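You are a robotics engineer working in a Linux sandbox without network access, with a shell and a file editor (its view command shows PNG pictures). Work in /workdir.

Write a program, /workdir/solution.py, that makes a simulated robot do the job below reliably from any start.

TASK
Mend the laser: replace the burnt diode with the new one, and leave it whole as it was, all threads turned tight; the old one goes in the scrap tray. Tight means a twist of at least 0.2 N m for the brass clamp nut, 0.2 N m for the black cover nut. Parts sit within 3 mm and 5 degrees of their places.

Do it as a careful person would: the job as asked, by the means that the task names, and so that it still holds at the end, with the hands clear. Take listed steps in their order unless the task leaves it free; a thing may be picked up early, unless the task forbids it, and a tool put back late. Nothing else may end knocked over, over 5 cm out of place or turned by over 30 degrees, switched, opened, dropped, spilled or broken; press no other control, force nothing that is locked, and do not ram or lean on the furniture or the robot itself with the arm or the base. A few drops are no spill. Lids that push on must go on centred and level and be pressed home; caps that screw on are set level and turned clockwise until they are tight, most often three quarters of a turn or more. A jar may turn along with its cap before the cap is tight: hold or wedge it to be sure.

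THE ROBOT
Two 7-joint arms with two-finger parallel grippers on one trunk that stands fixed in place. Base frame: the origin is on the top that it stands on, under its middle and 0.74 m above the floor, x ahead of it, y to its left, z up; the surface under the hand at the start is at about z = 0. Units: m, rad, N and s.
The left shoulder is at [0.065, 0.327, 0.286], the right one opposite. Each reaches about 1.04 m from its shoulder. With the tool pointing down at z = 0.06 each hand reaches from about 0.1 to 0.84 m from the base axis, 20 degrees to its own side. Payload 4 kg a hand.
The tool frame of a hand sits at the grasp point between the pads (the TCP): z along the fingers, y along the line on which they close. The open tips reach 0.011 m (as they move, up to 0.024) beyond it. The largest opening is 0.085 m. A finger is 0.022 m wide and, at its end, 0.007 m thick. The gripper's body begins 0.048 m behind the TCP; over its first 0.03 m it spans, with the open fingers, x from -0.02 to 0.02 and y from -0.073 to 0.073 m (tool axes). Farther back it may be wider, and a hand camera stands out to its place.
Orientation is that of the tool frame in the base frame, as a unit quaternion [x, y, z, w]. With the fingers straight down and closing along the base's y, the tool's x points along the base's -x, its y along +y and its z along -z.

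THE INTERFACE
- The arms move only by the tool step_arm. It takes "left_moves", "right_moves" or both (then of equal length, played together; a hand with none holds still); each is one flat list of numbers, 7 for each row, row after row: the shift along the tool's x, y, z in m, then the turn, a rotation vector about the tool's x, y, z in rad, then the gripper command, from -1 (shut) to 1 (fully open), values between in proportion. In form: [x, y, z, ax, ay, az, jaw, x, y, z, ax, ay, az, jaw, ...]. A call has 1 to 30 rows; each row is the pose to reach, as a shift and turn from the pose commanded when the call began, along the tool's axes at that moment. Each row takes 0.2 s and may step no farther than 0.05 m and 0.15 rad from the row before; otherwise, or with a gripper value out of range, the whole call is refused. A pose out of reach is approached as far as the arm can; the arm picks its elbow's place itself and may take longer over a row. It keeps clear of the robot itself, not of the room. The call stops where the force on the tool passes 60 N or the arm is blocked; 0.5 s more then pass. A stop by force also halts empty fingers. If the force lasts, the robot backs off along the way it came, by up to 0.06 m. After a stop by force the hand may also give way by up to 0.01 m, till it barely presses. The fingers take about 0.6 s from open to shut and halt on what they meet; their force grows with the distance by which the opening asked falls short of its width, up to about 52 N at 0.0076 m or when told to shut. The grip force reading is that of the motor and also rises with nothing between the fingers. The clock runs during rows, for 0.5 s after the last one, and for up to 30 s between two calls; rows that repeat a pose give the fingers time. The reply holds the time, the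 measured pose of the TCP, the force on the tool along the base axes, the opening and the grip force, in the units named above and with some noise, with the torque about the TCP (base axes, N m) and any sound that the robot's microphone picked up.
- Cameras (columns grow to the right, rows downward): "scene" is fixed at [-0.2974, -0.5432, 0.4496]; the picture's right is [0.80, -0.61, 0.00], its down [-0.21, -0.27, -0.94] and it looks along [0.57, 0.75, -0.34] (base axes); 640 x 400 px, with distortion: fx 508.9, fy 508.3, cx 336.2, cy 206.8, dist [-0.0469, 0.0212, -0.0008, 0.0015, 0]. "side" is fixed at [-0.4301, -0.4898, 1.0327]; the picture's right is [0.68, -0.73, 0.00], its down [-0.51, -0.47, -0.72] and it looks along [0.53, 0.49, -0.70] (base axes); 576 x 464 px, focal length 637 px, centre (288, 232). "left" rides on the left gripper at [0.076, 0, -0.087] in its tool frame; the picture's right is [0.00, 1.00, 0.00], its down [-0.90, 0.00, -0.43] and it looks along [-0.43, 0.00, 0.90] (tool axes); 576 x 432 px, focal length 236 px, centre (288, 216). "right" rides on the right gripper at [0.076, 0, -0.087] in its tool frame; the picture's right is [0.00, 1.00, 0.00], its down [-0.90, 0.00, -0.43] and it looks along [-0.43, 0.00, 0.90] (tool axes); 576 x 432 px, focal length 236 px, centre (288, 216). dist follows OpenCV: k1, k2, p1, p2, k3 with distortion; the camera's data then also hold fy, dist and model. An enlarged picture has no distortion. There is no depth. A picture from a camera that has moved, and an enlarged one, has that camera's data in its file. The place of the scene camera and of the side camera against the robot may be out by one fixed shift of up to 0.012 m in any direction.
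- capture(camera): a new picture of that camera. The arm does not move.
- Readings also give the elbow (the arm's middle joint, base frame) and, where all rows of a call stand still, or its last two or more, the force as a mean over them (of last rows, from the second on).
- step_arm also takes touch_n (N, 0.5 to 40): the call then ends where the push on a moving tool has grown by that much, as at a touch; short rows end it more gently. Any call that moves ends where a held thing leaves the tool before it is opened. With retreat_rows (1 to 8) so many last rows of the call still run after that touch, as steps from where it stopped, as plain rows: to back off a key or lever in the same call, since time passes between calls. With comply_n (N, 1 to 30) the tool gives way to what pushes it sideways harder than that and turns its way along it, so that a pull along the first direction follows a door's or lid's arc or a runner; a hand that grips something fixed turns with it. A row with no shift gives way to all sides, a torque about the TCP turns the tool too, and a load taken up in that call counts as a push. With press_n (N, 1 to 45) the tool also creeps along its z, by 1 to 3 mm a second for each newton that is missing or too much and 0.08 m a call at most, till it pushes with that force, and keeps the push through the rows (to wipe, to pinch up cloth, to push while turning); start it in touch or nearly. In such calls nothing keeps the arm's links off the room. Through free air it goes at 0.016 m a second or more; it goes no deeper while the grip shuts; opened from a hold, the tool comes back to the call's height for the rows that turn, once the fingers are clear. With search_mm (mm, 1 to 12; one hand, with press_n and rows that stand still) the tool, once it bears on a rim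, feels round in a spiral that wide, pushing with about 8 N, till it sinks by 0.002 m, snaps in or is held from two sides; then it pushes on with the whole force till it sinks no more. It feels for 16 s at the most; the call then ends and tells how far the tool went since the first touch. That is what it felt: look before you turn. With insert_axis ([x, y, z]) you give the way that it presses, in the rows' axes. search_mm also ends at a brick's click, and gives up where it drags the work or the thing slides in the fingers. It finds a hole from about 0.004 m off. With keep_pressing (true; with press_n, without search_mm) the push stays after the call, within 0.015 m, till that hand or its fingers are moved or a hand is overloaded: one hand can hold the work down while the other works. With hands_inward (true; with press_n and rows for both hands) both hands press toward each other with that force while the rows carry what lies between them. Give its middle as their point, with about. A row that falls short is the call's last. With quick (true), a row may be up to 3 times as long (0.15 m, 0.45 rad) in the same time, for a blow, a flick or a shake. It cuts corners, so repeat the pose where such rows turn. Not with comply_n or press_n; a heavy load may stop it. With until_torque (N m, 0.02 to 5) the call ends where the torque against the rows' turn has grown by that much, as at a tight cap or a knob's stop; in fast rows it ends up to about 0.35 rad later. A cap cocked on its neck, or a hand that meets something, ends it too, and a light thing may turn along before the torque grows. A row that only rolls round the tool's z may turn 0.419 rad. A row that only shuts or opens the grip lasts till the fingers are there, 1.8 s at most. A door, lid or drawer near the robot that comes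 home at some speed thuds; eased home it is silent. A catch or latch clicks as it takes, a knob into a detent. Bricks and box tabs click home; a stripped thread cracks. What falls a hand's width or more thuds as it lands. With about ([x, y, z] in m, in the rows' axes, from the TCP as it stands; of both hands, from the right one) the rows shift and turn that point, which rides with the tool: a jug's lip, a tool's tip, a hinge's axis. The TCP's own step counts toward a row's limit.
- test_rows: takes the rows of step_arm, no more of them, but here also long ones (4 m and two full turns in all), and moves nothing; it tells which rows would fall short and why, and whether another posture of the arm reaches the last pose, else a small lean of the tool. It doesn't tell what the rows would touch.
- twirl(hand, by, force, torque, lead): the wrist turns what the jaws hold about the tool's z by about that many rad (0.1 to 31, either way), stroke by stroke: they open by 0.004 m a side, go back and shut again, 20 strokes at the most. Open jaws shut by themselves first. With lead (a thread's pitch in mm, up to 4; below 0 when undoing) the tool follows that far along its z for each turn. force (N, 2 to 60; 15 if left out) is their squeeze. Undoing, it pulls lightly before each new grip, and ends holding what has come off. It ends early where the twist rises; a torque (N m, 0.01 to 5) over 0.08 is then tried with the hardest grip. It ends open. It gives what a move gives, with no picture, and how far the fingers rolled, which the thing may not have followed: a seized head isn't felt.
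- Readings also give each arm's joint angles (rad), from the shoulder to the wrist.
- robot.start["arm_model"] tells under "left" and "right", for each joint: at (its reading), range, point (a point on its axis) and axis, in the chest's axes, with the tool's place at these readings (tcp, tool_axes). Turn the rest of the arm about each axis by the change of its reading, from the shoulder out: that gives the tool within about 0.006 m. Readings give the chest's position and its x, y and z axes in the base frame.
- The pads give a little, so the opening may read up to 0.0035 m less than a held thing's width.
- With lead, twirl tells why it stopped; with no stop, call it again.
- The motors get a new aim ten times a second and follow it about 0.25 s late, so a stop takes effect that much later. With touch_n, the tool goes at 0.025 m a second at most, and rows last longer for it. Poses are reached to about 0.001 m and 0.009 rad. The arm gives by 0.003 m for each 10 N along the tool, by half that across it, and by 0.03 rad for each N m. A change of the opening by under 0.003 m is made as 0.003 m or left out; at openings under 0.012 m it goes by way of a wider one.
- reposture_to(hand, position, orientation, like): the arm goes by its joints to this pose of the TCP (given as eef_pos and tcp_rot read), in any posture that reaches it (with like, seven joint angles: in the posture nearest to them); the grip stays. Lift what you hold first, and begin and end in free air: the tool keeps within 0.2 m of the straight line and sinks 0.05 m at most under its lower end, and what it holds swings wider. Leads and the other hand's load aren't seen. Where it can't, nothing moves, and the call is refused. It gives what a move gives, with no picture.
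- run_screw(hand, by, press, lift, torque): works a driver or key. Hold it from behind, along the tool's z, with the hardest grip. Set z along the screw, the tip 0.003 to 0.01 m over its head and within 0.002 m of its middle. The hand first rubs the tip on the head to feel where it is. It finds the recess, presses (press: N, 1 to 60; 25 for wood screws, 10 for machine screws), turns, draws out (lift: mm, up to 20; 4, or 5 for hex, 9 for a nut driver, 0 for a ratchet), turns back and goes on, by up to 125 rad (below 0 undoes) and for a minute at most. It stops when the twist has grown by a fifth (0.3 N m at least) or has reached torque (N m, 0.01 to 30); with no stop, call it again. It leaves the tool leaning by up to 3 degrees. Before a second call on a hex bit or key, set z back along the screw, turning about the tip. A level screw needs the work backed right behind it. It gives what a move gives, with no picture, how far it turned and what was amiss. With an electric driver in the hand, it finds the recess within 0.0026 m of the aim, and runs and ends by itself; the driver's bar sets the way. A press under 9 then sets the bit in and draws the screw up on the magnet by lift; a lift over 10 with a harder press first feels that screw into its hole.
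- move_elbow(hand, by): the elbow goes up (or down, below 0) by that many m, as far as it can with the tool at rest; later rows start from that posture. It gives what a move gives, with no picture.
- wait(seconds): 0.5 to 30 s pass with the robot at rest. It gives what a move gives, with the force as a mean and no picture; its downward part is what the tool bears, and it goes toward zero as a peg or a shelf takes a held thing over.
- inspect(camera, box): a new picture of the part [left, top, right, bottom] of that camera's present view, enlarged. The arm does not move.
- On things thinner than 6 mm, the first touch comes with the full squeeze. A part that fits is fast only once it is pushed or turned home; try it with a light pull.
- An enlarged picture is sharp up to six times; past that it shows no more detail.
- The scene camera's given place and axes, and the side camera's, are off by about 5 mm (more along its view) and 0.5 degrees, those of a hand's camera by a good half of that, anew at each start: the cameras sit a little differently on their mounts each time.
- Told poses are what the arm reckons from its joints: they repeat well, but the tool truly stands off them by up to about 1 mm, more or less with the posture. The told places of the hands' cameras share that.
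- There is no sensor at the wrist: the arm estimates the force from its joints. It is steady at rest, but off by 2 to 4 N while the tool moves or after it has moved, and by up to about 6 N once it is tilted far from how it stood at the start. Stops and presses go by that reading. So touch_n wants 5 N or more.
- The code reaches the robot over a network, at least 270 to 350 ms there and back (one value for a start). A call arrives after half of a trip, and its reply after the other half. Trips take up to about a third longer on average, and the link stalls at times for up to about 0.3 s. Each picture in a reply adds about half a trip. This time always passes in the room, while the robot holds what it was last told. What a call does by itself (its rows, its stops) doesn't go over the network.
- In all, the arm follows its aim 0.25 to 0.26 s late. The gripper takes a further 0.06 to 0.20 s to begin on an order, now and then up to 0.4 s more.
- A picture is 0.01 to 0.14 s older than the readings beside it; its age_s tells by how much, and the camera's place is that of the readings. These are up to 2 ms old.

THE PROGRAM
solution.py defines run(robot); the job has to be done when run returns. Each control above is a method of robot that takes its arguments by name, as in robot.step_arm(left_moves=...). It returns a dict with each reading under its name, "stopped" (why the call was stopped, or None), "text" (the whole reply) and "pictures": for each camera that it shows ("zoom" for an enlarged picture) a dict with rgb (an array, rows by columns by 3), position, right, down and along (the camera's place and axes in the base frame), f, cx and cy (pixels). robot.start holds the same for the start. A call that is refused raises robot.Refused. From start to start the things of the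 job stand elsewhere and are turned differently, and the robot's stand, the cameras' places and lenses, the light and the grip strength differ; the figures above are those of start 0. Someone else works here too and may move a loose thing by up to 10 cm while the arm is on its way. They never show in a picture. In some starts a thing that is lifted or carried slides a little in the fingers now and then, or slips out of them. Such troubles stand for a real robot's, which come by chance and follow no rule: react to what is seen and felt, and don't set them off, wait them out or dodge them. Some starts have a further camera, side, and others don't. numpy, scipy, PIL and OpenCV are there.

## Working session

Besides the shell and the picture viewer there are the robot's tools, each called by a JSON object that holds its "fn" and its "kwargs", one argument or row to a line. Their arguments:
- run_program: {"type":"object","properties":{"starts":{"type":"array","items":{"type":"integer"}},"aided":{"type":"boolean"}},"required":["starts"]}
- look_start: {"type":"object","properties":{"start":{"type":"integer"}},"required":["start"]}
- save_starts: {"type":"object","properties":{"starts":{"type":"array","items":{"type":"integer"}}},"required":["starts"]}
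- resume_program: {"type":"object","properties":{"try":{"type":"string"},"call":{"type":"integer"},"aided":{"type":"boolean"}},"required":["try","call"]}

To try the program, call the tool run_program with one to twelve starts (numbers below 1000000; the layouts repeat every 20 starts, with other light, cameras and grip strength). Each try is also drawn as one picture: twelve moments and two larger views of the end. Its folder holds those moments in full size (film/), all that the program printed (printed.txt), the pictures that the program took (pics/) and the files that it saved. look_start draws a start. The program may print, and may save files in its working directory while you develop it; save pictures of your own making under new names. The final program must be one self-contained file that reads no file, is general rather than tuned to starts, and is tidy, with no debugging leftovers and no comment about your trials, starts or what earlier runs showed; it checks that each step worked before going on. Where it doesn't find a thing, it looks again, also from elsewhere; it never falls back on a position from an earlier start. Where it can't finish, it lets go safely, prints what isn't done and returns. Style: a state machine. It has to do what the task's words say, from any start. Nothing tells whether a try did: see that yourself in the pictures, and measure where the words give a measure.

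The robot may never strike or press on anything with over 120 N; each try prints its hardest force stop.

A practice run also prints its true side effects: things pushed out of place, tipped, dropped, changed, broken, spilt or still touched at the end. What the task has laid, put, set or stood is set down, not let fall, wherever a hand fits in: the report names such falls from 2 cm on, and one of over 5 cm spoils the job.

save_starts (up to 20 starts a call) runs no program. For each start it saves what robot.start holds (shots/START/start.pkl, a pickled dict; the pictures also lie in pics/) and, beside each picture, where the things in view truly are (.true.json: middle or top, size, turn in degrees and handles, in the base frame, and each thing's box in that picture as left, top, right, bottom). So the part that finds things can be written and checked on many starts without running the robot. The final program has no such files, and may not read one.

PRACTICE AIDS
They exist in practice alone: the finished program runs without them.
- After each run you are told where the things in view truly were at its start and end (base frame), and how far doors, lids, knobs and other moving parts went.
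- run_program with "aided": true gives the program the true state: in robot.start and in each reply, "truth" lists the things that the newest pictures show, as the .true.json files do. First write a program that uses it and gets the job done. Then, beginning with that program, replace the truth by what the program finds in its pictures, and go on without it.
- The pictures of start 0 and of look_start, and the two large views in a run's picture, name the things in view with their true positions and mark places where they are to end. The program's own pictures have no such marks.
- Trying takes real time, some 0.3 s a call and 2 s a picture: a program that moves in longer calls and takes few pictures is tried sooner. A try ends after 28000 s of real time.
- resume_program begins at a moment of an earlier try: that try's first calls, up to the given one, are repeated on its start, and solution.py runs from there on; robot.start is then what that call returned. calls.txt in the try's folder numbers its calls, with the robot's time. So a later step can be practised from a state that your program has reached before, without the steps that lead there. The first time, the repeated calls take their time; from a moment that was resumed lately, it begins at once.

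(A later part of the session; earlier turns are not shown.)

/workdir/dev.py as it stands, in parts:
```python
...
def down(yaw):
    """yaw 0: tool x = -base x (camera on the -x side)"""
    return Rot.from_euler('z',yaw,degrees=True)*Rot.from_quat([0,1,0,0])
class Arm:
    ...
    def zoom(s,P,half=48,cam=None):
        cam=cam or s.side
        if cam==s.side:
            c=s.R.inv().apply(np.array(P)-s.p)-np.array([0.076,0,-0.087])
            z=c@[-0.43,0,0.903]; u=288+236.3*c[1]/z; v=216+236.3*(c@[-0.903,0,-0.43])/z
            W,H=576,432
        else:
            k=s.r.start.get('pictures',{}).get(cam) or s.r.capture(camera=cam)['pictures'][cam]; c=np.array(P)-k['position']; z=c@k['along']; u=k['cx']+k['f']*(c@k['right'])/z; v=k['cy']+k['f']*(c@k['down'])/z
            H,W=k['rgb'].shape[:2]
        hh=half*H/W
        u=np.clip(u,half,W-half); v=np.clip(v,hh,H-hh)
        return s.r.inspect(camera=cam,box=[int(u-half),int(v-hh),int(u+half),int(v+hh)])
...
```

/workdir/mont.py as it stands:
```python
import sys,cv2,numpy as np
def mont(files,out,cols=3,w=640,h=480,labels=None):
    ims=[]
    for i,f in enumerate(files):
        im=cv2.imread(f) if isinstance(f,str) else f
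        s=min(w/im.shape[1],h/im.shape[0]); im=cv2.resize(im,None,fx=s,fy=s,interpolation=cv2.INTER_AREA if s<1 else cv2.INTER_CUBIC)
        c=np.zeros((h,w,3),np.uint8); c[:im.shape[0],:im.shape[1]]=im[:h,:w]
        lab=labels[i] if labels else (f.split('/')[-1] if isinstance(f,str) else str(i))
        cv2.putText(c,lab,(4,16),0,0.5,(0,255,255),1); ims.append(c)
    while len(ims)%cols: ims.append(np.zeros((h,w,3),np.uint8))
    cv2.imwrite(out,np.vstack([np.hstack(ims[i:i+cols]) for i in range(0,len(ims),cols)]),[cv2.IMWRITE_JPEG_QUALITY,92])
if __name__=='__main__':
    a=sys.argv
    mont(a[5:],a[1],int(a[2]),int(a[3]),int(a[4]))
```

View /workdir/v/a.jpg

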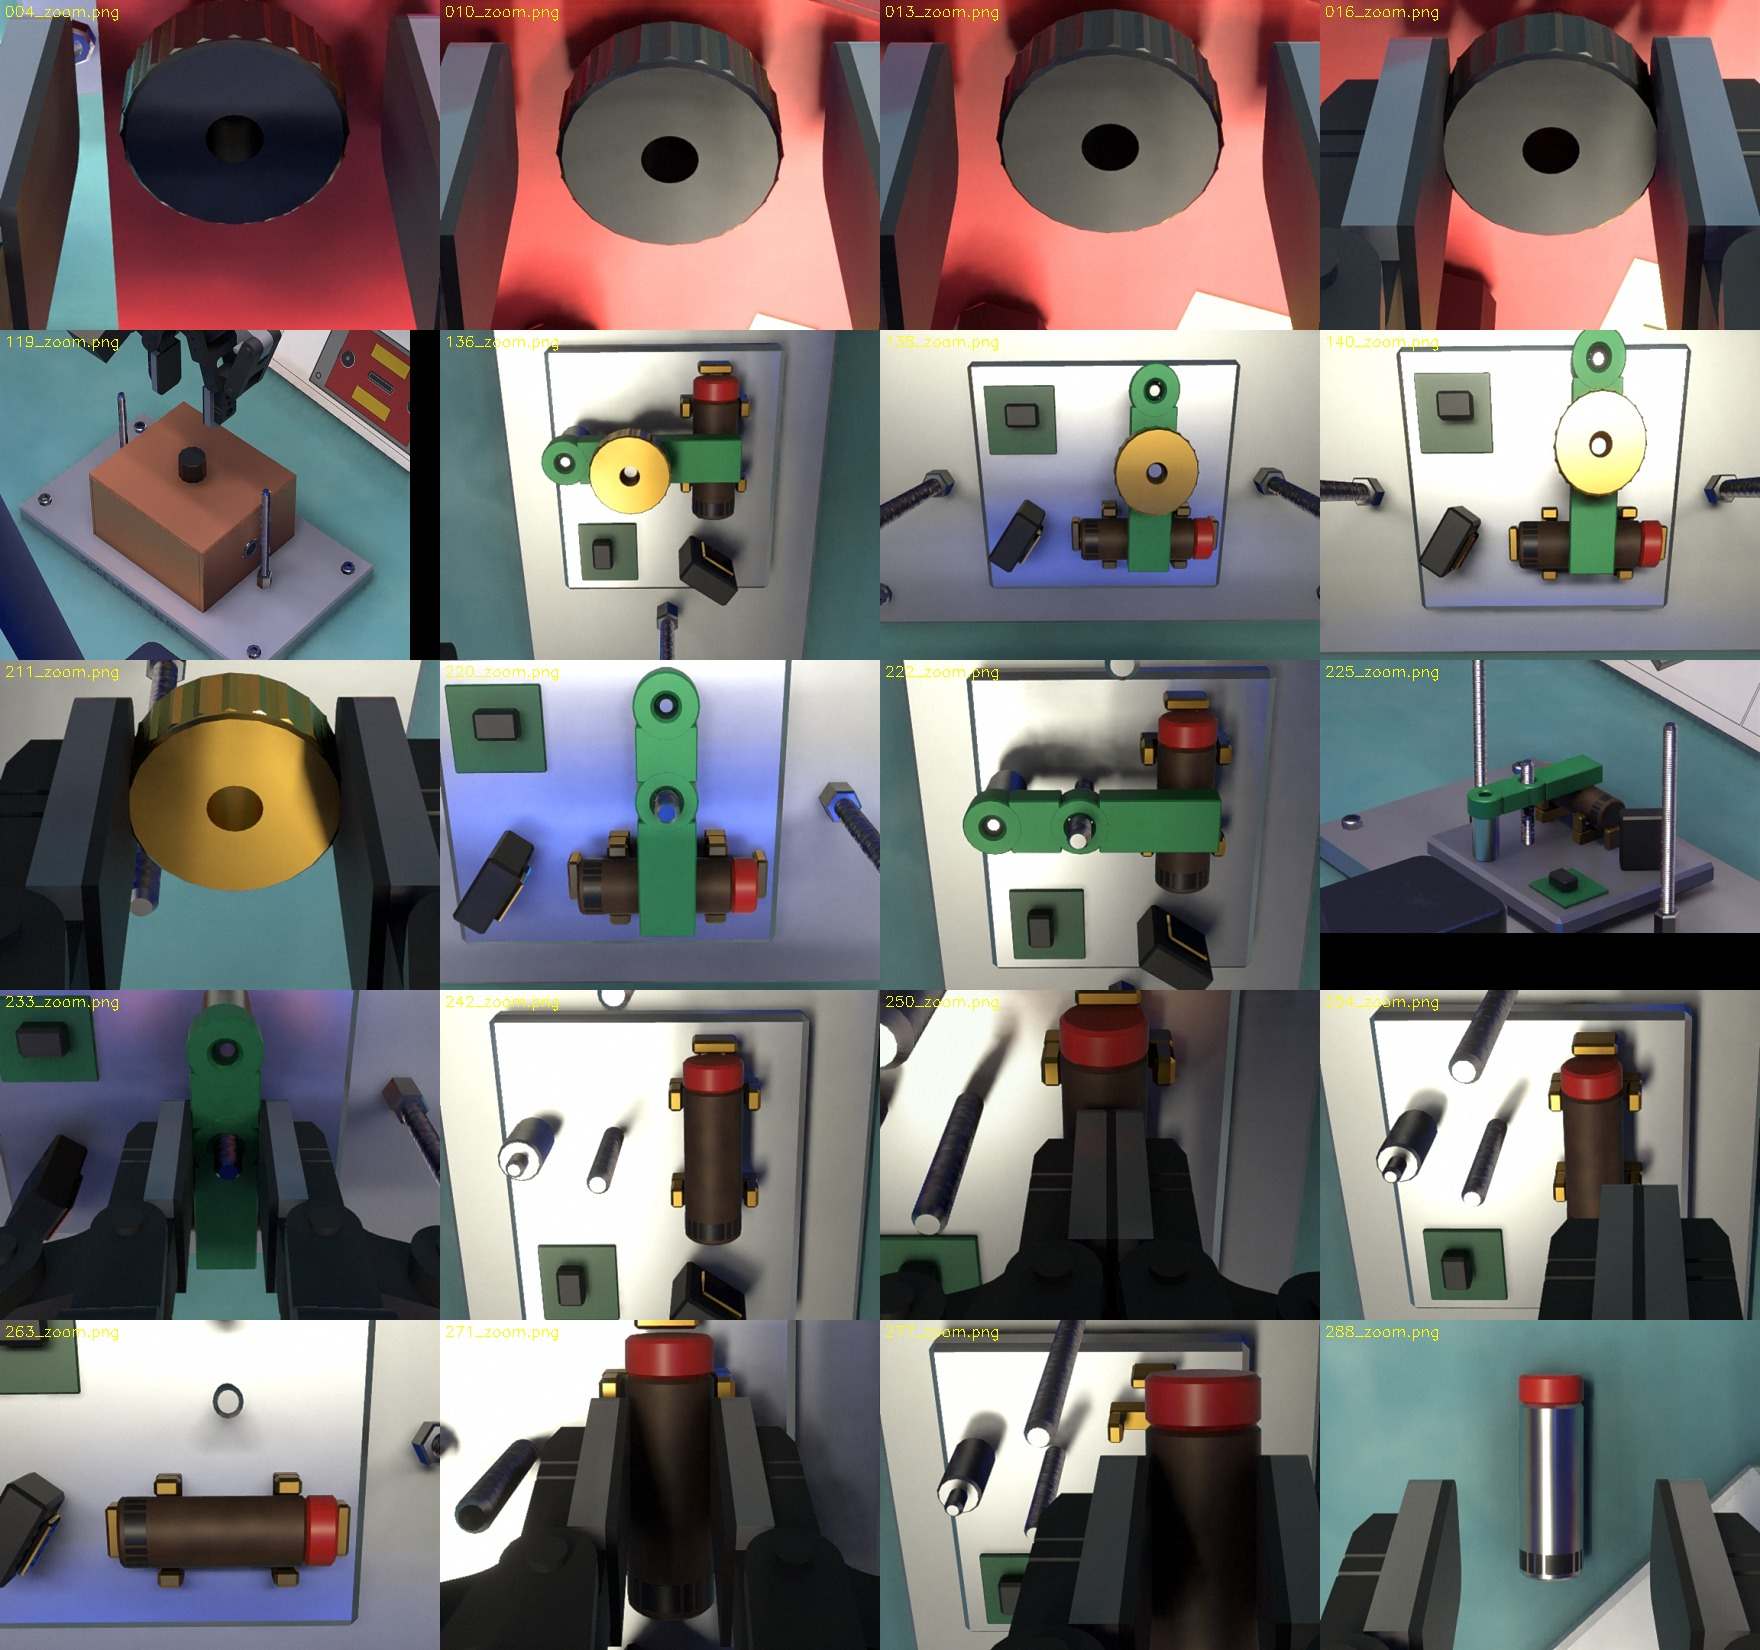

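```bash
cd /workdir && cat > v/layouts.py <<'E'
import json,glob,cv2,numpy as np
ims=[]
for s in range(20):
    T={}
    for f in glob.glob(f'/workdir/shots/{s}/**/*.true.json',recursive=True):
        d=json.load(open(f))
        d=d if isinstance(d,list) else d.get('things',d)
        for t in d: T[t['name']+(str(t.get('centre')) if 'nut' in t['name'] else '')]=t
    if s==0: print(T)
    im=np.full((340,400,3),255,np.uint8); S=360
    def P(x,y): return (int(230-y*S),int(300-x*S))
    for g in np.arange(-0.5,0.9,0.1):
        cv2.line(im,P(g,-1),P(g,1),(235,235,235)); cv2.line(im,P(-1,g),P(1,g),(235,235,235))
    for c in ((0.06,0.33),(0.06,-0.33)): cv2.circle(im,P(*c),int(0.048*S),(100,100,100),2)
    cv2.circle(im,P(0.06,-0.33),int(0.28*S),(200,200,100),1); cv2.circle(im,P(0,0),int(0.05*S),(0,0,0),2)
    for n,t in T.items():
        c=t.get('centre') or t.get('top'); 
        if c is None or c[0]>1 or abs(c[1])>0.8: continue
        sz=t['size']; a=np.radians(t.get('yaw_deg',t.get('turn',t.get('yaw',0))))
        R=np.array([[np.cos(a),-np.sin(a)],[np.sin(a),np.cos(a)]])
        pts=[P(*(c[:2]+R@np.array([i*sz[0]/2,j*sz[1]/2]))) for i,j in((1,1),(1,-1),(-1,-1),(-1,1))]
        col={'scrap tray':(0,180,220),'diode':(255,0,0),'red laser cover':(0,0,255)}.get(n,(90,90,90))
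        cv2.polylines(im,[np.array(pts)],True,col,1)
        if n=='diode': cv2.circle(im,P(*(c[:2]-R[:,0]*0.022)),3,(0,0,255),-1)
    cv2.putText(im,str(s),(5,20),0,0.7,(0,0,0),2); cv2.rectangle(im,(0,0),(399,339),(0,0,0))
    ims.append(im)
cv2.imwrite('/workdir/v/a.png',np.vstack([np.hstack(ims[i:i+5]) for i in range(0,20,5)]))
E
python3 v/layouts.py | cut -c1-1500
```

```text
{'diode': {'name': 'diode', 'centre': [0.314, -0.091, 0.008], 'size': [0.05, 0.016, 0.016], 'yaw': -100.0, 'tilt': 75, 'foot_top_z': [-0.002, 0.018], 'box': [0, 76, 34, 93]}, 'red laser cover': {'name': 'red laser cover', 'centre': [0.21, 0.12, 0.07], 'size': [0.17, 0.116, 0.111], 'yaw': -90.0, 'tilt': 0, 'foot_top_z': [0.014, 0.125], 'box': [2, 0, 194, 47]}, 'black cover nut[0.21, 0.188, 0.11]': {'name': 'black cover nut', 'centre': [0.21, 0.188, 0.11], 'size': [0.026, 0.026, 0.015], 'yaw': -90.0, 'tilt': 0, 'foot_top_z': [0.103, 0.118]}, 'black cover nut[0.21, 0.052, 0.11]': {'name': 'black cover nut', 'centre': [0.21, 0.052, 0.11], 'size': [0.026, 0.026, 0.015], 'yaw': -90.0, 'tilt': 0, 'foot_top_z': [0.103, 0.118]}, 'scrap tray': {'name': 'scrap tray', 'centre': [0.14, -0.095, 0.013], 'size': [0.11, 0.09, 0.025], 'yaw': -63.0, 'tilt': 0, 'foot_top_z': [0.0, 0.025]}, 'laser leaflet': {'name': 'laser leaflet', 'centre': [0.481, 0.195, 0.133], 'size': [0.42, 0.193, 0.265], 'yaw': -95.0, 'tilt': 0, 'foot_top_z': [0.0, 0.265], 'box': [0, 119, 345, 337]}, 'diode keeper': {'name': 'diode keeper', 'centre': [0.346, -0.158, 0.01], 'size': [0.08, 0.1, 0.02], 'yaw': -57.0, 'tilt': 0, 'foot_top_z': [0.0, 0.02], 'box': [0, 94, 27, 146]}}
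```

View /workdir/v/a.png

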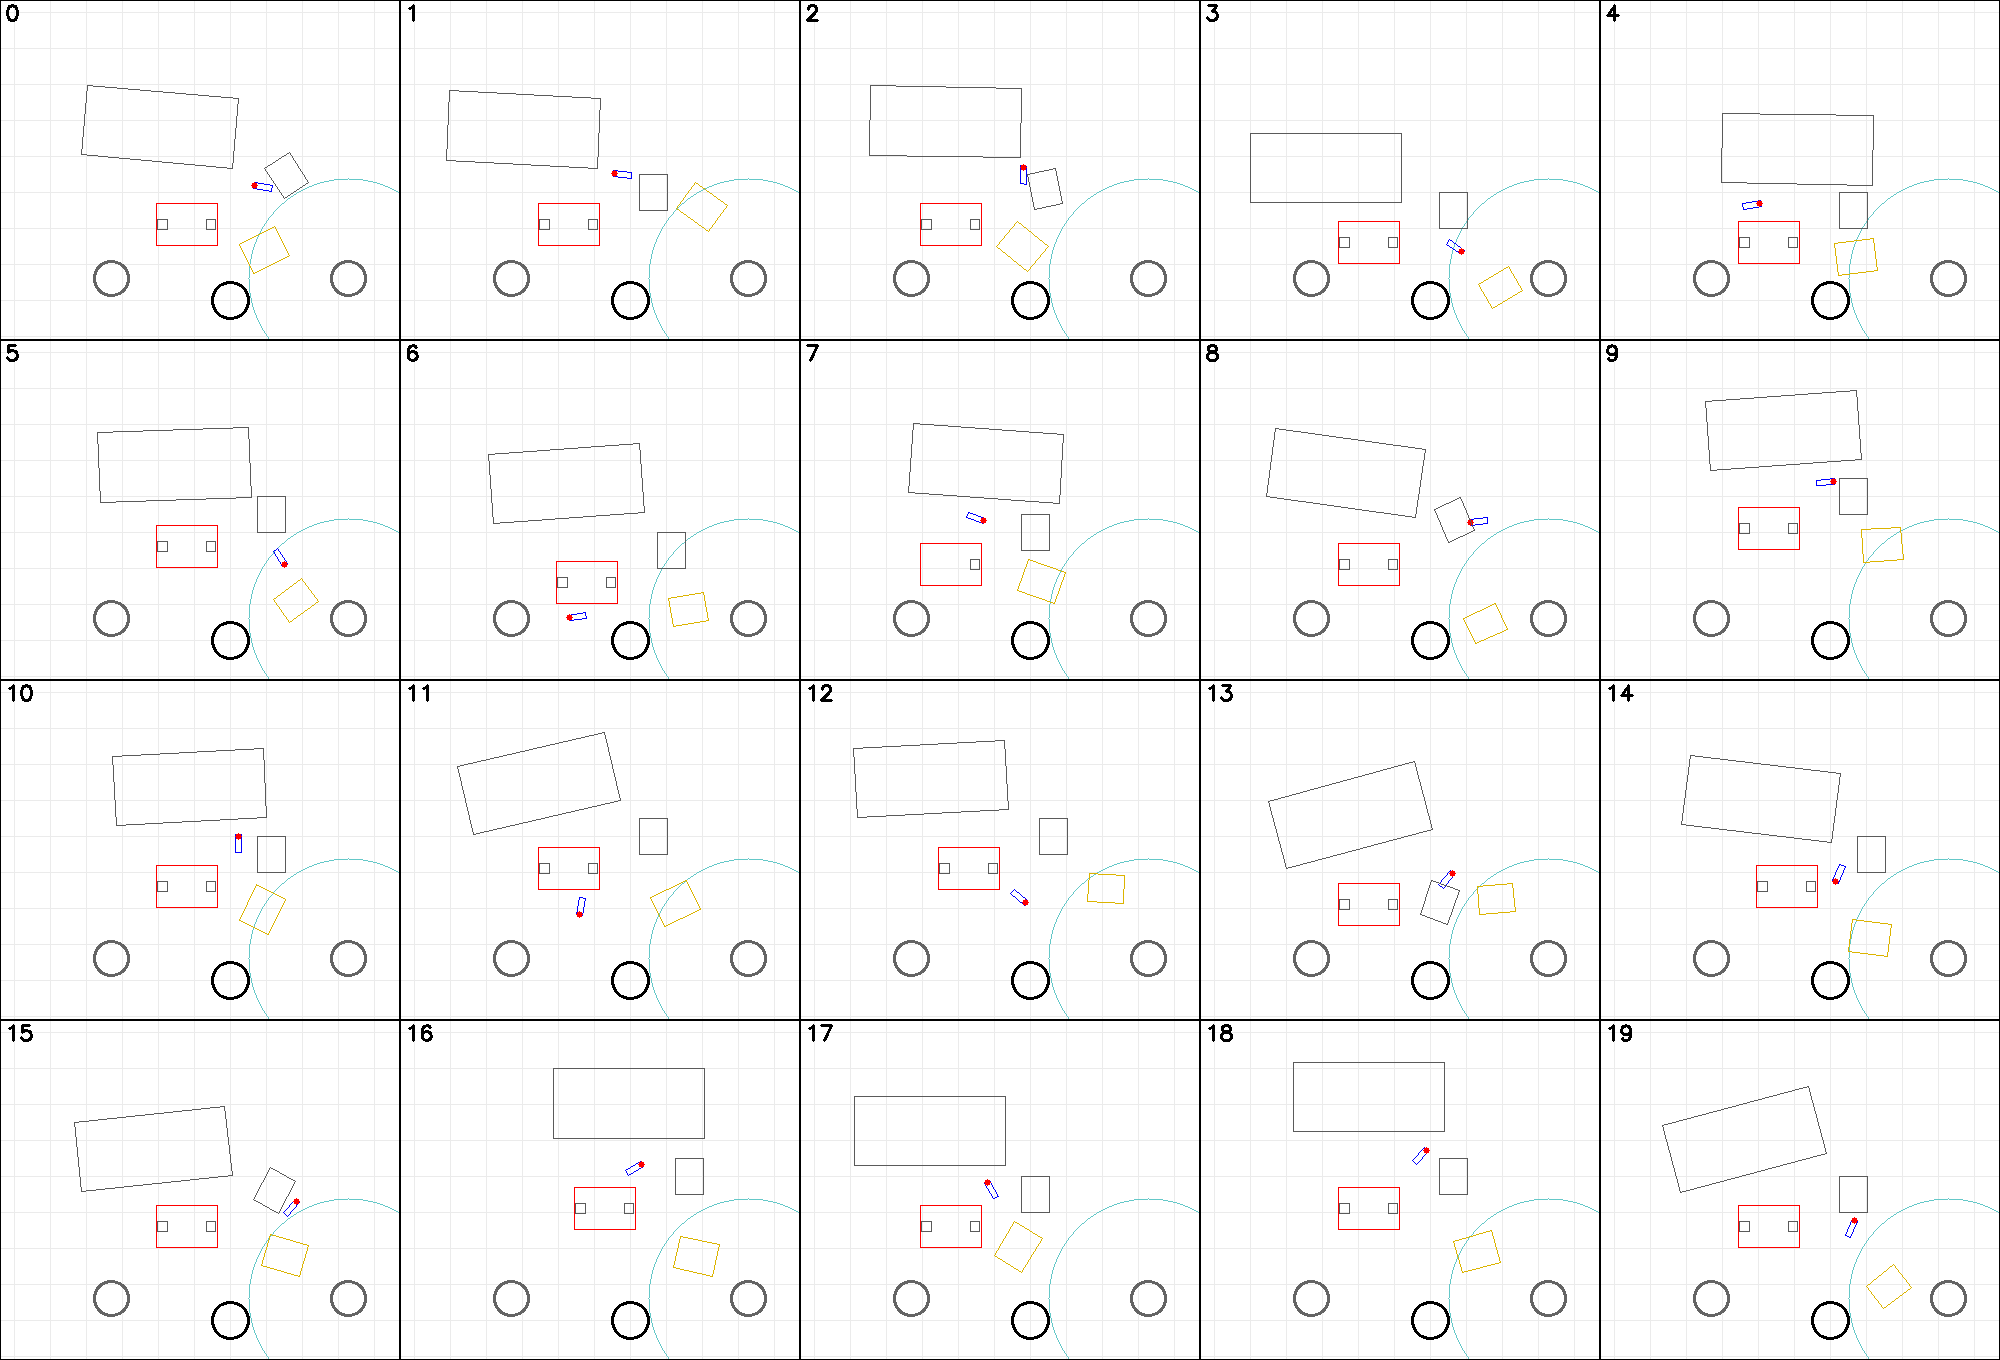

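```bash
mkdir -p /workdir/src && cd /workdir/src && cat > a_geom.py <<'E'
"""Replace the laser's burnt diode.

The right arm does the work, guided by its hand camera. Lengths are in m and
angles in rad; a pose is a 4 x 4 matrix in the base frame unless said otherwise.
"""
import cv2
import numpy as np
from scipy.spatial.transform import Rotation

DEG = np.pi / 180


# ---------------------------------------------------------------- geometry

def pose(shift=(0, 0, 0), turn=(0, 0, 0)):
    """The pose with this origin and this rotation vector."""
    result = np.eye(4)
    result[:3, :3] = Rotation.from_rotvec(np.array(turn, float)).as_matrix()
    result[:3, 3] = shift
    return result


def level(x, y, z, yaw=0.0):
    return pose((x, y, z), (0, 0, yaw))


def downward(x, y, z, yaw=0.0, lean=0.0):
    """A tool pose with the fingers down. At yaw 0 the camera is on the -x side;
    a lean lifts the camera."""
    return level(x, y, z, yaw) @ pose(turn=(0, np.pi + lean, 0))


def inverse(frame):
    result = np.eye(4)
    result[:3, :3] = frame[:3, :3].T
    result[:3, 3] = -frame[:3, :3].T @ frame[:3, 3]
    return result


def carry(frame, points):
    return np.asarray(points, float) @ frame[:3, :3].T + frame[:3, 3]


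def shifted(frame, x=0.0, y=0.0, z=0.0):
    return pose((x, y, z)) @ frame


def turn_of(frame):
    return Rotation.from_matrix(frame[:3, :3]).as_rotvec()


def yaw_of(frame):
    """The heading of a frame, taken from its y axis."""
    return np.arctan2(-frame[0, 1], frame[1, 1])


def tilt_of(frame):
    return np.arccos(np.clip(frame[2, 2], -1, 1))


def wrap(angle, period=2 * np.pi):
    return (angle + period / 2) % period - period / 2


def gap(a, b):
    """Distance and angle between two poses."""
    return np.linalg.norm(a[:3, 3] - b[:3, 3]), np.linalg.norm(turn_of(inverse(a) @ b))


def corners(xs, ys, zs):
    return np.array([(x, y, z) for x in xs for y in ys for z in zs], float)

E
cat > b_shapes.py <<'E'

# ------------------------------------------------------------------ shapes
# An edge is an array of rows (point, direction) in the part's own frame.

def line(start, end, step=0.002):
    start, end = np.array(start, float), np.array(end, float)
    length = np.linalg.norm(end - start)
    count = max(2, round(length / step))
    points = start + np.outer((np.arange(count) + 0.5) / count, end - start)
    return np.hstack([points, np.tile((end - start) / length, (count, 1))])


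def rectangle(size_x, size_y, z, x=0.0, y=0.0, corner=0.001, step=0.002):
    a, b = size_x / 2, size_y / 2
    return np.vstack(
        [line((x + s * a, y - b + corner, z), (x + s * a, y + b - corner, z), step) for s in (1, -1)]
        + [line((x - a + corner, y + s * b, z), (x + a - corner, y + s * b, z), step) for s in (1, -1)])


def circle(radius, z, x=0.0, y=0.0, count=36, arc=(0, 2 * np.pi)):
    t = arc[0] + (np.arange(count) + 0.5) / count * (arc[1] - arc[0])
    return np.column_stack([x + radius * np.cos(t), y + radius * np.sin(t), np.full(count, z),
                            -np.sin(t), np.cos(t), np.zeros(count)])


def moved(frame, edges):
    return np.hstack([carry(frame, edges[:, :3]), edges[:, 3:] @ frame[:3, :3].T])

E
cat > c_view.py <<'E'

# ------------------------------------------------------------------ vision

def finger_blocks(opening):
    """Corner sets, in the tool frame, that enclose the fingers and their links."""
    half = opening / 2
    tip = np.interp(opening, (0.026, 0.05, 0.085), (0.024, 0.021, 0.011))
    blocks = [corners((-0.03, 0.03), (-0.05, 0.05), (-0.08, -0.05))]
    for s in (1, -1):
        blocks.append(corners((-0.011, 0.0115), (s * (half - 0.0003), s * (half + 0.008)), (tip - 0.04, tip + 0.0005)))
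        blocks.append(np.vstack([
            corners((-0.011, 0.0115), (s * half, s * (half + 0.016)), (tip - 0.02,)),
            corners((-0.014, 0.015), (s * half, s * (half + 0.02)), (tip - 0.038,))]))
        blocks.append(np.vstack([
            corners((-0.02, 0.02), (s * max(half - 0.002, 0.004), s * (half + 0.028)), (tip - 0.037,)),
            corners((-0.02, 0.02), (0, s * 0.075), (-0.056,))]))
    return blocks


class View:
    """A picture of the hand camera, with the poses of the camera and the tool."""

    def __init__(self, picture, tool, opening, mount):
        self.rgb = np.asarray(picture["rgb"], np.float32)
        self.focal = picture["f"]
        self.centre = np.array([picture["cx"], picture["cy"]]) - 0.5
        self.told = np.eye(4)
        self.told[:3] = np.column_stack([picture[key] for key in ("right", "down", "along", "position")])
        self.tool, self.opening = tool, opening
        self.blurred = {}
        self.remount(mount)

    def remount(self, mount):
        """Apply the measured error of the camera's mounting."""
        self.camera = self.told @ mount
        self.clear = np.zeros(self.rgb.shape[:2], np.uint8)
        self.clear[3:-3, 3:-3] = 1
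        for block in finger_blocks(self.opening):
            self.hide(carry(self.tool, block))

    def hide(self, points):
        """Leave out the part of the picture that these points span."""
        pixels = np.clip(self.project(points), -20000, 20000)
        cv2.fillConvexPoly(self.clear, cv2.convexHull(np.round(pixels).astype(np.int32)), 0)

    def project(self, points, camera=None):
        camera = self.camera if camera is None else camera
        local = (points - camera[:3, 3]) @ camera[:3, :3]
        return self.focal * local[..., :2] / np.maximum(local[..., 2:], 0.004) + self.centre

    def scale(self, point):
        """Pixels per metre at that point."""
        return self.focal / max((point - self.camera[:3, 3]) @ self.camera[:3, 2], 0.02)

    def sample(self, pixels, blur=0.0):
        blur = round(blur * 2) / 2
        if blur not in self.blurred:
            self.blurred[blur] = cv2.GaussianBlur(self.rgb, (0, 0), blur) if blur else self.rgb
        return cv2.remap(self.blurred[blur], pixels.astype(np.float32), None, cv2.INTER_LINEAR,
                         borderMode=cv2.BORDER_REPLICATE)

    def sees(self, pixels):
        return cv2.remap(self.clear, pixels.astype(np.float32), None, cv2.INTER_NEAREST) > 0

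    def plan(self, points, cell):
        """The colours at a grid of points that are `cell` apart, and which are in sight."""
        pixels = self.project(points)
        middle = points[points.shape[0] // 2, points.shape[1] // 2]
        return self.sample(pixels, min(0.4 * cell * self.scale(middle), 6)), self.sees(pixels)

    def match(self, edges, reach):
        """Find the picture's edge next to each model point, within `reach` of it.

        Gives the points that are in sight, the edges' normals, the pixels found,
        their weights and the reach in pixels."""
        pixels = self.project(edges[:, :3])
        along = self.project(edges[:, :3] + 1e-4 * edges[:, 3:]) - pixels
        along /= np.linalg.norm(along, axis=1, keepdims=True) + 1e-12
        normal = along[:, ::-1] * (1, -1)
        span = max(reach * self.scale(edges[:, :3].mean(axis=0)), 1.5)
        step = max(span / 8, 0.5)
        offsets = np.arange(-round(span / step) - 2, round(span / step) + 3) * step
        rays = pixels[:, None] + normal[:, None] * offsets[:, None]
        seen = self.sees(rays[:, [2, len(offsets) // 2, -3]]).all(axis=1)
        blur = max(step, 0.9)
        profile = sum(self.sample(rays + s * blur * along[:, None], blur) for s in (-1.5, 0, 1.5)) / 3
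        profile = np.sqrt(profile + 8) * 16
        slope = np.linalg.norm(profile[:, 2:] - profile[:, :-2], axis=2) * blur / step
        left, peak, right = slope[:, :-2], slope[:, 1:-1], slope[:, 2:]
        merit = (peak >= left) * (peak > right) * peak / (peak + 25) * np.exp(-(offsets[2:-2] / span) ** 2)
        rows, best = np.arange(len(edges)), merit.argmax(axis=1)
        left, peak, right = left[rows, best], peak[rows, best], right[rows, best]
        fine = np.clip((right - left) / np.maximum(4 * peak - 2 * left - 2 * right, 1e-6), -0.5, 0.5)
        found = pixels + normal * (offsets[2:-2][best] + fine * step)[:, None]
        weight = np.clip((peak - 3) / 8, 0, 1) * (merit[rows, best] > 0)
        return edges[seen, :3], normal[seen], found[seen], weight[seen], span


def align(shape, views, start, slack, reaches=(0.003, 0.002, 0.001, 0.0006, 0.0004), mount_slack=None):
    """Fit a shape's edges to the views.

    `shape(eye)` gives the edges seen from a point in the part's frame, and `slack`
    how far each of the six coordinates of `start` may be off, in that frame. With
    `mount_slack`, an error of the camera's mounting is fitted along with them.
    Gives the pose, the share of its edges that were met, and the mounting error."""
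    slack = np.array(list(slack) + list(mount_slack or [0] * 6), float)
    free = np.flatnonzero(slack)
    state = np.zeros(12)

    def poses(values):
        return start @ pose(values[:3], values[3:6]), pose(values[6:9], values[9:])

    def misses(values):
        part, error = poses(values)
        return np.concatenate([((view.project(carry(part, points), view.camera @ error) - found) * normal).sum(axis=1) / span
                               for view, (points, normal, found, _, span) in zip(views, matches)])

    for reach in np.repeat(reaches, 2):
        part, error = poses(state)
        matches, total = [], 0
        for view in views:
            seen_as = view.camera @ inverse(view.camera @ error) @ part
            edges = shape(carry(inverse(seen_as), view.camera[:3, 3]))
            points, *rest = view.match(moved(seen_as, edges), reach)
            matches.append((carry(inverse(seen_as), points), *rest))
            total += len(edges)
        weight = np.concatenate([match[3] for match in matches])
        if len(weight) < 0.25 * total:
            return start, 0.0, np.eye(4)
        miss = misses(state)
        change = np.column_stack([(misses(state + 1e-5 * np.eye(12)[i]) - miss) / 1e-5 * slack[i] for i in free])
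        offset, step = state[free] / slack[free], np.zeros(len(free))
        for spread in (1.0, 0.5, 0.3, 0.3):
            trust = 4 * weight / (1 + ((miss + change @ step) / spread) ** 2) ** 2
            step = -np.linalg.solve(change.T @ (change * trust[:, None]) + np.eye(len(free)),
                                    change.T @ (trust * miss) + offset)
        state[free] += step * slack[free]
    part, error = poses(state)
    return part, float(np.mean(weight * (np.abs(misses(state)) < 0.6))), error

E
cat > /workdir/v/vz.py <<'E'
import sys,pickle,json,glob,os
for f in sorted(glob.glob('/workdir/src/[a-y]_*.py')): exec(compile(open(f).read(),f,'exec'))
sys.path.insert(0,'/workdir')
from mont import mont
np.set_printoptions(precision=4,suppress=True,linewidth=160)
def tool_of(p,q):
    T=np.eye(4); T[:3,:3]=Rotation.from_quat(q).as_matrix(); T[:3,3]=p; return T
def draw(view,edges_list,mask=True):
    im=cv2.cvtColor(view.rgb.astype(np.uint8),cv2.COLOR_RGB2BGR).copy()
    if mask:
        cs,_=cv2.findContours(view.clear,cv2.RETR_LIST,cv2.CHAIN_APPROX_SIMPLE); cv2.drawContours(im,cs,-1,(255,0,255),1)
    for e in edges_list:
        for u in view.project(e[:,:3]):
            if np.abs(u).max()<3000: cv2.circle(im,(int(u[0]*16),int(u[1]*16)),18,(0,255,0),-1,cv2.LINE_AA,4)
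    return im
def placed(shape,T,view): return moved(T,shape(carry(inverse(T),view.camera[:3,3])))
E
cat > /workdir/v/t1.py <<'E'
exec(open('/workdir/v/vz.py').read())
def mk(d):
    return np.vstack([rectangle(d[0],d[1],0.103,step=0.004)]+[rectangle(d[2],d[3],0.103,x=s*d[4],step=0.004) for s in(1,-1)]+[circle(d[5],0.118,y=s*0.068) for s in (1,-1)])
d=[0.116,0.17,0.024,0.07,0.033,0.0126]
ims=[]
for s in (3,6,16):
    V=pickle.load(open(f'/workdir/runs/019_start{s}/views.pkl','rb'))
    L=[t for v in V for t in v['truth'] if t['name']=='red laser cover'][0]['centre']
    vs=[View(v['pic'],tool_of(v['p'],v['q']),v['w'],np.eye(4)) for v in V[2:]]
    E=mk(d); shape=lambda eye:E
    T,q,err=align(shape,vs,level(L[0]+0.002,L[1]-0.002,0,0.01),[.01,.01,0,0,0,.1],reaches=(0.008,0.005,0.003,0.002,0.001,0.0006,0.0004),mount_slack=[.004]*3+[.008]*3)
    print(s,L,T[:3,3],yaw_of(T)/DEG,q,err[:3,3],turn_of(err)/DEG)
    for v in vs: v.remount(err)
    for nm,e in [('cx',np.vstack([line((s*d[0]/2,-.08,.103),(s*d[0]/2,.08,.103)) for s in (1,-1)])),('cy',np.vstack([line((-.05,s*d[1]/2,.103),(.05,s*d[1]/2,.103)) for s in (1,-1)]))]+[(f'lx{k}',np.vstack([line((s*(d[4]+k*d[2]/2),-.03,.103),(s*(d[4]+k*d[2]/2),.03,.103)) for s in (1,-1)])) for k in (1,-1)]+[('ly',np.vstack([line((k*d[4]-.008,s*d[3]/2,.103),(k*d[4]+.008,s*d[3]/2,.103)) for s in (1,-1) for k in(1,-1)]))]:
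        out=[]
        for v in vs:
            P,n,f,w,sp=v.match(moved(T,e),0.002)
            r=np.column_stack([(f-v.centre)/v.focal,np.ones(len(f))])@v.camera[:3,:3].T; X=v.camera[:3,3]+r*((0.103-v.camera[2,3])/r[:,2:])
            X=carry(inverse(T),X); out.append(np.median(np.abs(X[:,0 if 'x' in nm else 1])))
        print('  ',nm,np.array(out)*1000)
    ims+=[draw(v,[moved(T,E)]) for v in vs]
mont(ims[:4]+ims[8:10],'/workdir/v/a.jpg',3,576,432)
E
cd /workdir && time python3 v/t1.py
```

```text
3 [0.16, 0.17, 0.07] [0.1594 0.171  0.    ] -0.13455612925754767 0.6673408150672913 [ 0.0021  0.0007 -0.0046] [-0.2787 -0.1262 -0.0189]
   cx [58.0459 57.8473 57.9128 58.3093]
   cy [85.008  84.7296 84.953  84.3941]
   lx1 [44.7491 44.4437 46.9322 44.6488]
   lx-1 [20.8118 20.8353 20.8419 19.435 ]
   ly [35.255  35.1763 35.165  35.2776]
6 [0.16, 0.12, 0.07] [0.1599 0.1205 0.    ] 0.38383591865127725 0.6449498534202576 [-0.0021  0.0003  0.0024] [-0.2192  0.302  -0.1848]
   cx [57.8972 57.9575 58.0891 58.5192]
   cy [84.9774 84.9832 85.1734 84.2345]
   lx1 [44.3822 44.1246 44.588  44.7068]
   lx-1 [20.9514 20.9251 20.7488 21.221 ]
   ly [35.502  35.5296 35.3983 35.7211]
16 [0.31, 0.07, 0.07] [0.3102 0.0697 0.    ] -0.0014757229153414772 0.6979970335960388 [ 0.0017 -0.0002  0.0001] [-0.0782  0.3567 -0.065 ]
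   cx [57.95   57.9684 57.8897 58.0365]
   cy [84.9706 84.9643 85.0016 84.5929]
   lx1 [46.4843 44.1519 46.2074 47.1385]
   lx-1 [20.9211 20.7751 20.8461 21.223 ]
   ly [35.2922 35.3507 35.2694 35.2793]
real	0m3.619s
user	0m2.298s
sys	0m1.338s
```

View /workdir/v/a.jpg

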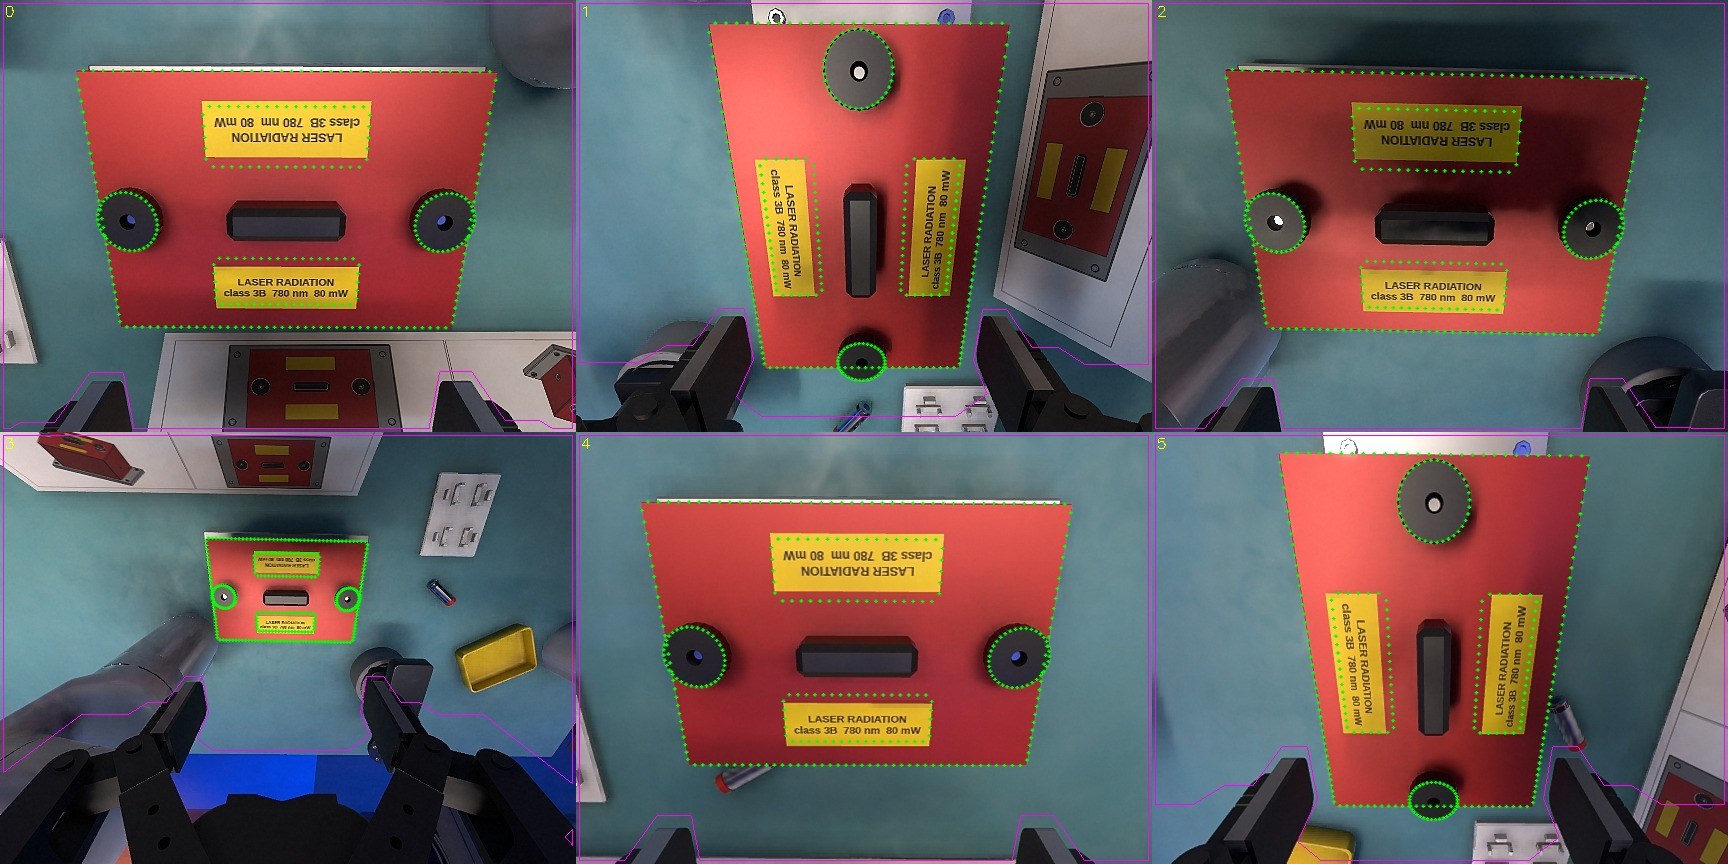

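```bash
cd /workdir && cat >> v/vz.py <<'E'
CAM=np.eye(4); CAM[:3]=np.array([[0,-0.9030,-0.4296,0.076],[1,0,0,0],[0,-0.4296,0.9030,-0.087]])
def load(png,w=0.085,mount=np.eye(4)):
    d=json.load(open(png[:-4]+'.json')); d['rgb']=cv2.cvtColor(cv2.imread(png),cv2.COLOR_BGR2RGB)
    C=np.eye(4); C[:3]=np.column_stack([d[k] for k in("right","down","along","position")])
    return View(d,C@inverse(CAM),w,mount)
def rect(view,T,half=(0.06,0.06),cell=0.0002,grid=0.01):
    xs=np.arange(half[0],-half[0],-cell); ys=np.arange(half[1],-half[1],-cell)
    P=np.stack(np.broadcast_arrays(xs[:,None],ys[None],0.),-1)
    im=cv2.cvtColor(view.plan(carry(T,P),cell)[0].astype(np.uint8),cv2.COLOR_RGB2BGR)
    for g in np.arange(-0.2,0.2,grid):
        for h in np.arange(-0.2,0.2,grid):
            cv2.circle(im,(round((half[1]-h)/cell),round((half[0]-g)/cell)),3 if abs(g)+abs(h)<1e-6 else 1,(255,0,255),-1)
    return im
E
python3 - <<'E'
exec(open('/workdir/v/vz.py').read())
V=pickle.load(open('/workdir/runs/019_start3/views.pkl','rb'))
for v in V[:3]:
    x=View(v['pic'],tool_of(v['p'],v['q']),v['w'],np.eye(4)); print((inverse(x.tool)@x.told)[:3].round(5).tolist())
for f in sorted(glob.glob('runs/00[1-7]_start0/pics/*.png')):
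    if '/000_' in f: continue
    if not os.path.exists(f[:-4]+'.json'): continue
    v=load(f)
    if v.told[0,3]>-0.1: print(f[5:8],f[-13:],round(v.focal),v.tool[:3,3].round(3),round(yaw_of(v.tool)/DEG))
E
```

```text
[[-0.0002, -0.902, -0.4317, 0.0764], [1.00001, -0.00037, 0.00026, -1e-05], [-0.0004, -0.43171, 0.90201, -0.0863]]
[[-0.0005, -0.90257, -0.43059, 0.07663], [1.00001, -0.00089, 0.00065, 0.00013], [-0.001, -0.4306, 0.90257, -0.08656]]
[[-0.00089, -0.90234, -0.43101, 0.07617], [0.99999, -0.00293, 0.00385, -0.00049], [-0.0048, -0.431, 0.90233, -0.08635]]
002 /005_zoom.png 785 [0.421 0.343 0.343] 0
002 /006_zoom.png 785 [0.421 0.343 0.343] 0
002 /007_zoom.png 928 [0.421 0.343 0.343] 0
002 /008_zoom.png 851 [0.421 0.343 0.343] 0
002 /009_zoom.png 851 [0.421 0.343 0.343] 0
002 /010_zoom.png 1134 [ 0.374 -0.033  0.34 ] 0
002 /012_zoom.png 785 [ 0.374 -0.033  0.34 ] 0
003 002_right.png 236 [0.21  0.052 0.299] 0
003 /004_zoom.png 1418 [0.21  0.052 0.159] 0
003 /008_zoom.png 1418 [0.21  0.06  0.138] 0
003 /010_zoom.png 1418 [0.21  0.052 0.129] 0
003 /013_zoom.png 1418 [0.209 0.052 0.132] -33
004 /004_zoom.png 1418 [0.209 0.051 0.128] 0
004 /007_zoom.png 1418 [0.209 0.052 0.128] 0
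004 /010_zoom.png 1418 [0.21  0.051 0.132] 110
004 /013_zoom.png 1418 [0.209 0.052 0.134] 109
004 /016_zoom.png 1418 [0.21  0.052 0.142] 109
004 /018_zoom.png 1418 [0.21  0.052 0.172] 109
004 /020_zoom.png 1418 [0.21  0.052 0.172] 109
005 026_right.png 236 [ 0.25  -0.22   0.349] 0
005 /091_zoom.png 1418 [0.209 0.187 0.166] 27
006 /083_zoom.png 1418 [0.222 0.157 0.136] -2
006 /086_zoom.png 1418 [ 0.36  -0.304  0.1  ] 0
006 088_right.png 236 [ 0.398 -0.249  0.4  ] 0
006 090_right.png 236 [0.209 0.12  0.199] -90
006 093_right.png 236 [0.21 0.12 0.13] -90
006 104_right.png 236 [0.21  0.12  0.251] -90
006 106_right.png 236 [0.21  0.119 0.17 ] 0
007 113_right.png 236 [0.208 0.118 0.199] -90
007 115_right.png 236 [0.21 0.12 0.17] 0
```

```bash
cd /workdir && python3 - <<'E'
exec(open('/workdir/v/vz.py').read())
A=[]
for s in range(20):
    S=pickle.load(open(f'shots/{s}/start.pkl','rb'))
    for h in ('right','left'):
        x=View(S['pictures'][h],tool_of(S[h+'_eef_pos'],S[h+'_tcp_rot']),0.085,np.eye(4)); A.append((inverse(x.tool)@x.told)[:3])
A=np.array(A); print(A.mean(0).round(5).tolist(),A.std(0).round(5).tolist()); print(S['right_tcp_rot'],S['right_eef_pos'])
print(S['arm_model']['right'])
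E
ls runs/012_start0/pics runs/013_start0/pics runs/011_start0/pics| grep png | tr '\n' ' '
```

```text
[[5e-05, -0.90283, -0.43, 0.07624], [1.0, 4e-05, 7e-05, -3e-05], [-6e-05, -0.43, 0.90283, -0.08673]] [[0.00087, 0.00049, 0.00103, 0.00028], [0.0, 0.00099, 0.00107, 0.00033], [0.00116, 0.00102, 0.00049, 0.00041]]
[0.0, 1.0, 0.001, 0.0] [0.3765, 0.0052, 0.3153]
{'at': [0.8128, 0.366, 0.00401, 1.37689, -0.00244, 1.39749, 2.33193], 'range': [[-3.05433, 3.05433], [-2.19911, 2.19911], [-3.05433, 3.05433], [0.03491, 2.53073], [-3.05433, 3.05433], [-2.04204, 2.04204], [-3.05433, 3.05433]], 'point': [[0.06, -0.33, -0.1283], [0.0639, -0.3337, 0.0], [0.1203, -0.2834, 0.1965], [0.1674, -0.2243, 0.3929], [0.3045, -0.0714, 0.3573], [0.3765, 0.0043, 0.3391], [0.3764, 0.0047, 0.1717]], 'axis': [[0.0, 0.0, 1.0], [-0.7263, 0.6874, 0.0], [-0.246, -0.2599, -0.9338], [-0.7237, 0.6901, -0.0014], [-0.6801, -0.7129, 0.1711], [-0.7234, 0.6904, 0.0011], [-0.0002, -0.0018, 1.0]], 'slides': [False, False, False, False, False, False, False], 'tcp': [0.3764, 0.0049, 0.0296], 'tool_axes': [[-1.0, 0.001, -0.0002], [0.001, 1.0, 0.0018], [0.0002, 0.0018, -1.0]]}
225_zoom.png 230_scene.png 231_zoom.png 233_zoom.png 242_zoom.png 246_scene.png 247_zoom.png 250_zoom.png 254_zoom.png 255_scene.png 256_zoom.png 257_side.png 258_zoom.png 260_zoom.png 263_zoom.png 268_scene.png 269_zoom.png 271_zoom.png 274_scene.png 275_zoom.png 277_zoom.png 284_side.png 288_zoom.png 291_zoom.png 296_zoom.png 300_zoom.png ls: cannot access 'runs/013_start0/pics': No such file or directory
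```

```bash
cd /workdir && sed -i 's/^CAM=.*/CAM=np.eye(4); CAM[:3]=np.array([[0,-0.90283,-0.43,0.0762],[1,0,0,0],[0,-0.43,0.90283,-0.0867]])/' v/vz.py && cat > v/t2.py <<'E'
exec(open('/workdir/v/vz.py').read())
E=np.vstack([rectangle(0.116,0.17,0.103,step=0.004)]+[rectangle(0.022,0.07,0.1034,x=s*0.036,step=0.004) for s in(1,-1)])
vs=[load(f) for f in ['runs/003_start0/pics/002_right.png','runs/006_start0/pics/090_right.png','runs/006_start0/pics/106_right.png']]
T,q,err=align(lambda e:E,vs,level(0.21,0.12,0),[.0002,.0002,0,0,0,.002],reaches=(0.008,0.005,0.003,0.002,0.001,0.0006,0.0004),mount_slack=[.004]*3+[.008]*3)
print(T[:3,3],yaw_of(T)/DEG,q,err[:3,3],turn_of(err)/DEG); np.save('v/m0.npy',err)
L=level(0.21,0.12,0)
R=lambda f,z,c=(0,0),h=(0.06,0.06),cell=0.0002:rect(load('runs/'+f+'.png',mount=err),L@level(*c,z),h,cell)
ims=[R('007_start0/pics/113_right',0.079),R('007_start0/pics/113_right',0.097,h=(.03,.03),cell=.0001),R('006_start0/pics/090_right',0.125,h=(.03,.03),cell=.0001),
 R('010_start0/pics/220_zoom',0.059,(-0.01,0.016),(.04,.04),0.08/600),R('012_start0/pics/263_zoom',0.042,(0.018,0.016),(.03,.03),0.0001),R('011_start0/pics/242_zoom',0.022)]
mont(ims,'v/a.jpg',3,600,600)
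E
python3 v/t2.py
```

```text
[0.2097 0.12   0.    ] -0.038803531344469816 0.6673160195350647 [-0.0011 -0.0004 -0.0041] [-0.7426 -0.1794  0.1076]
```

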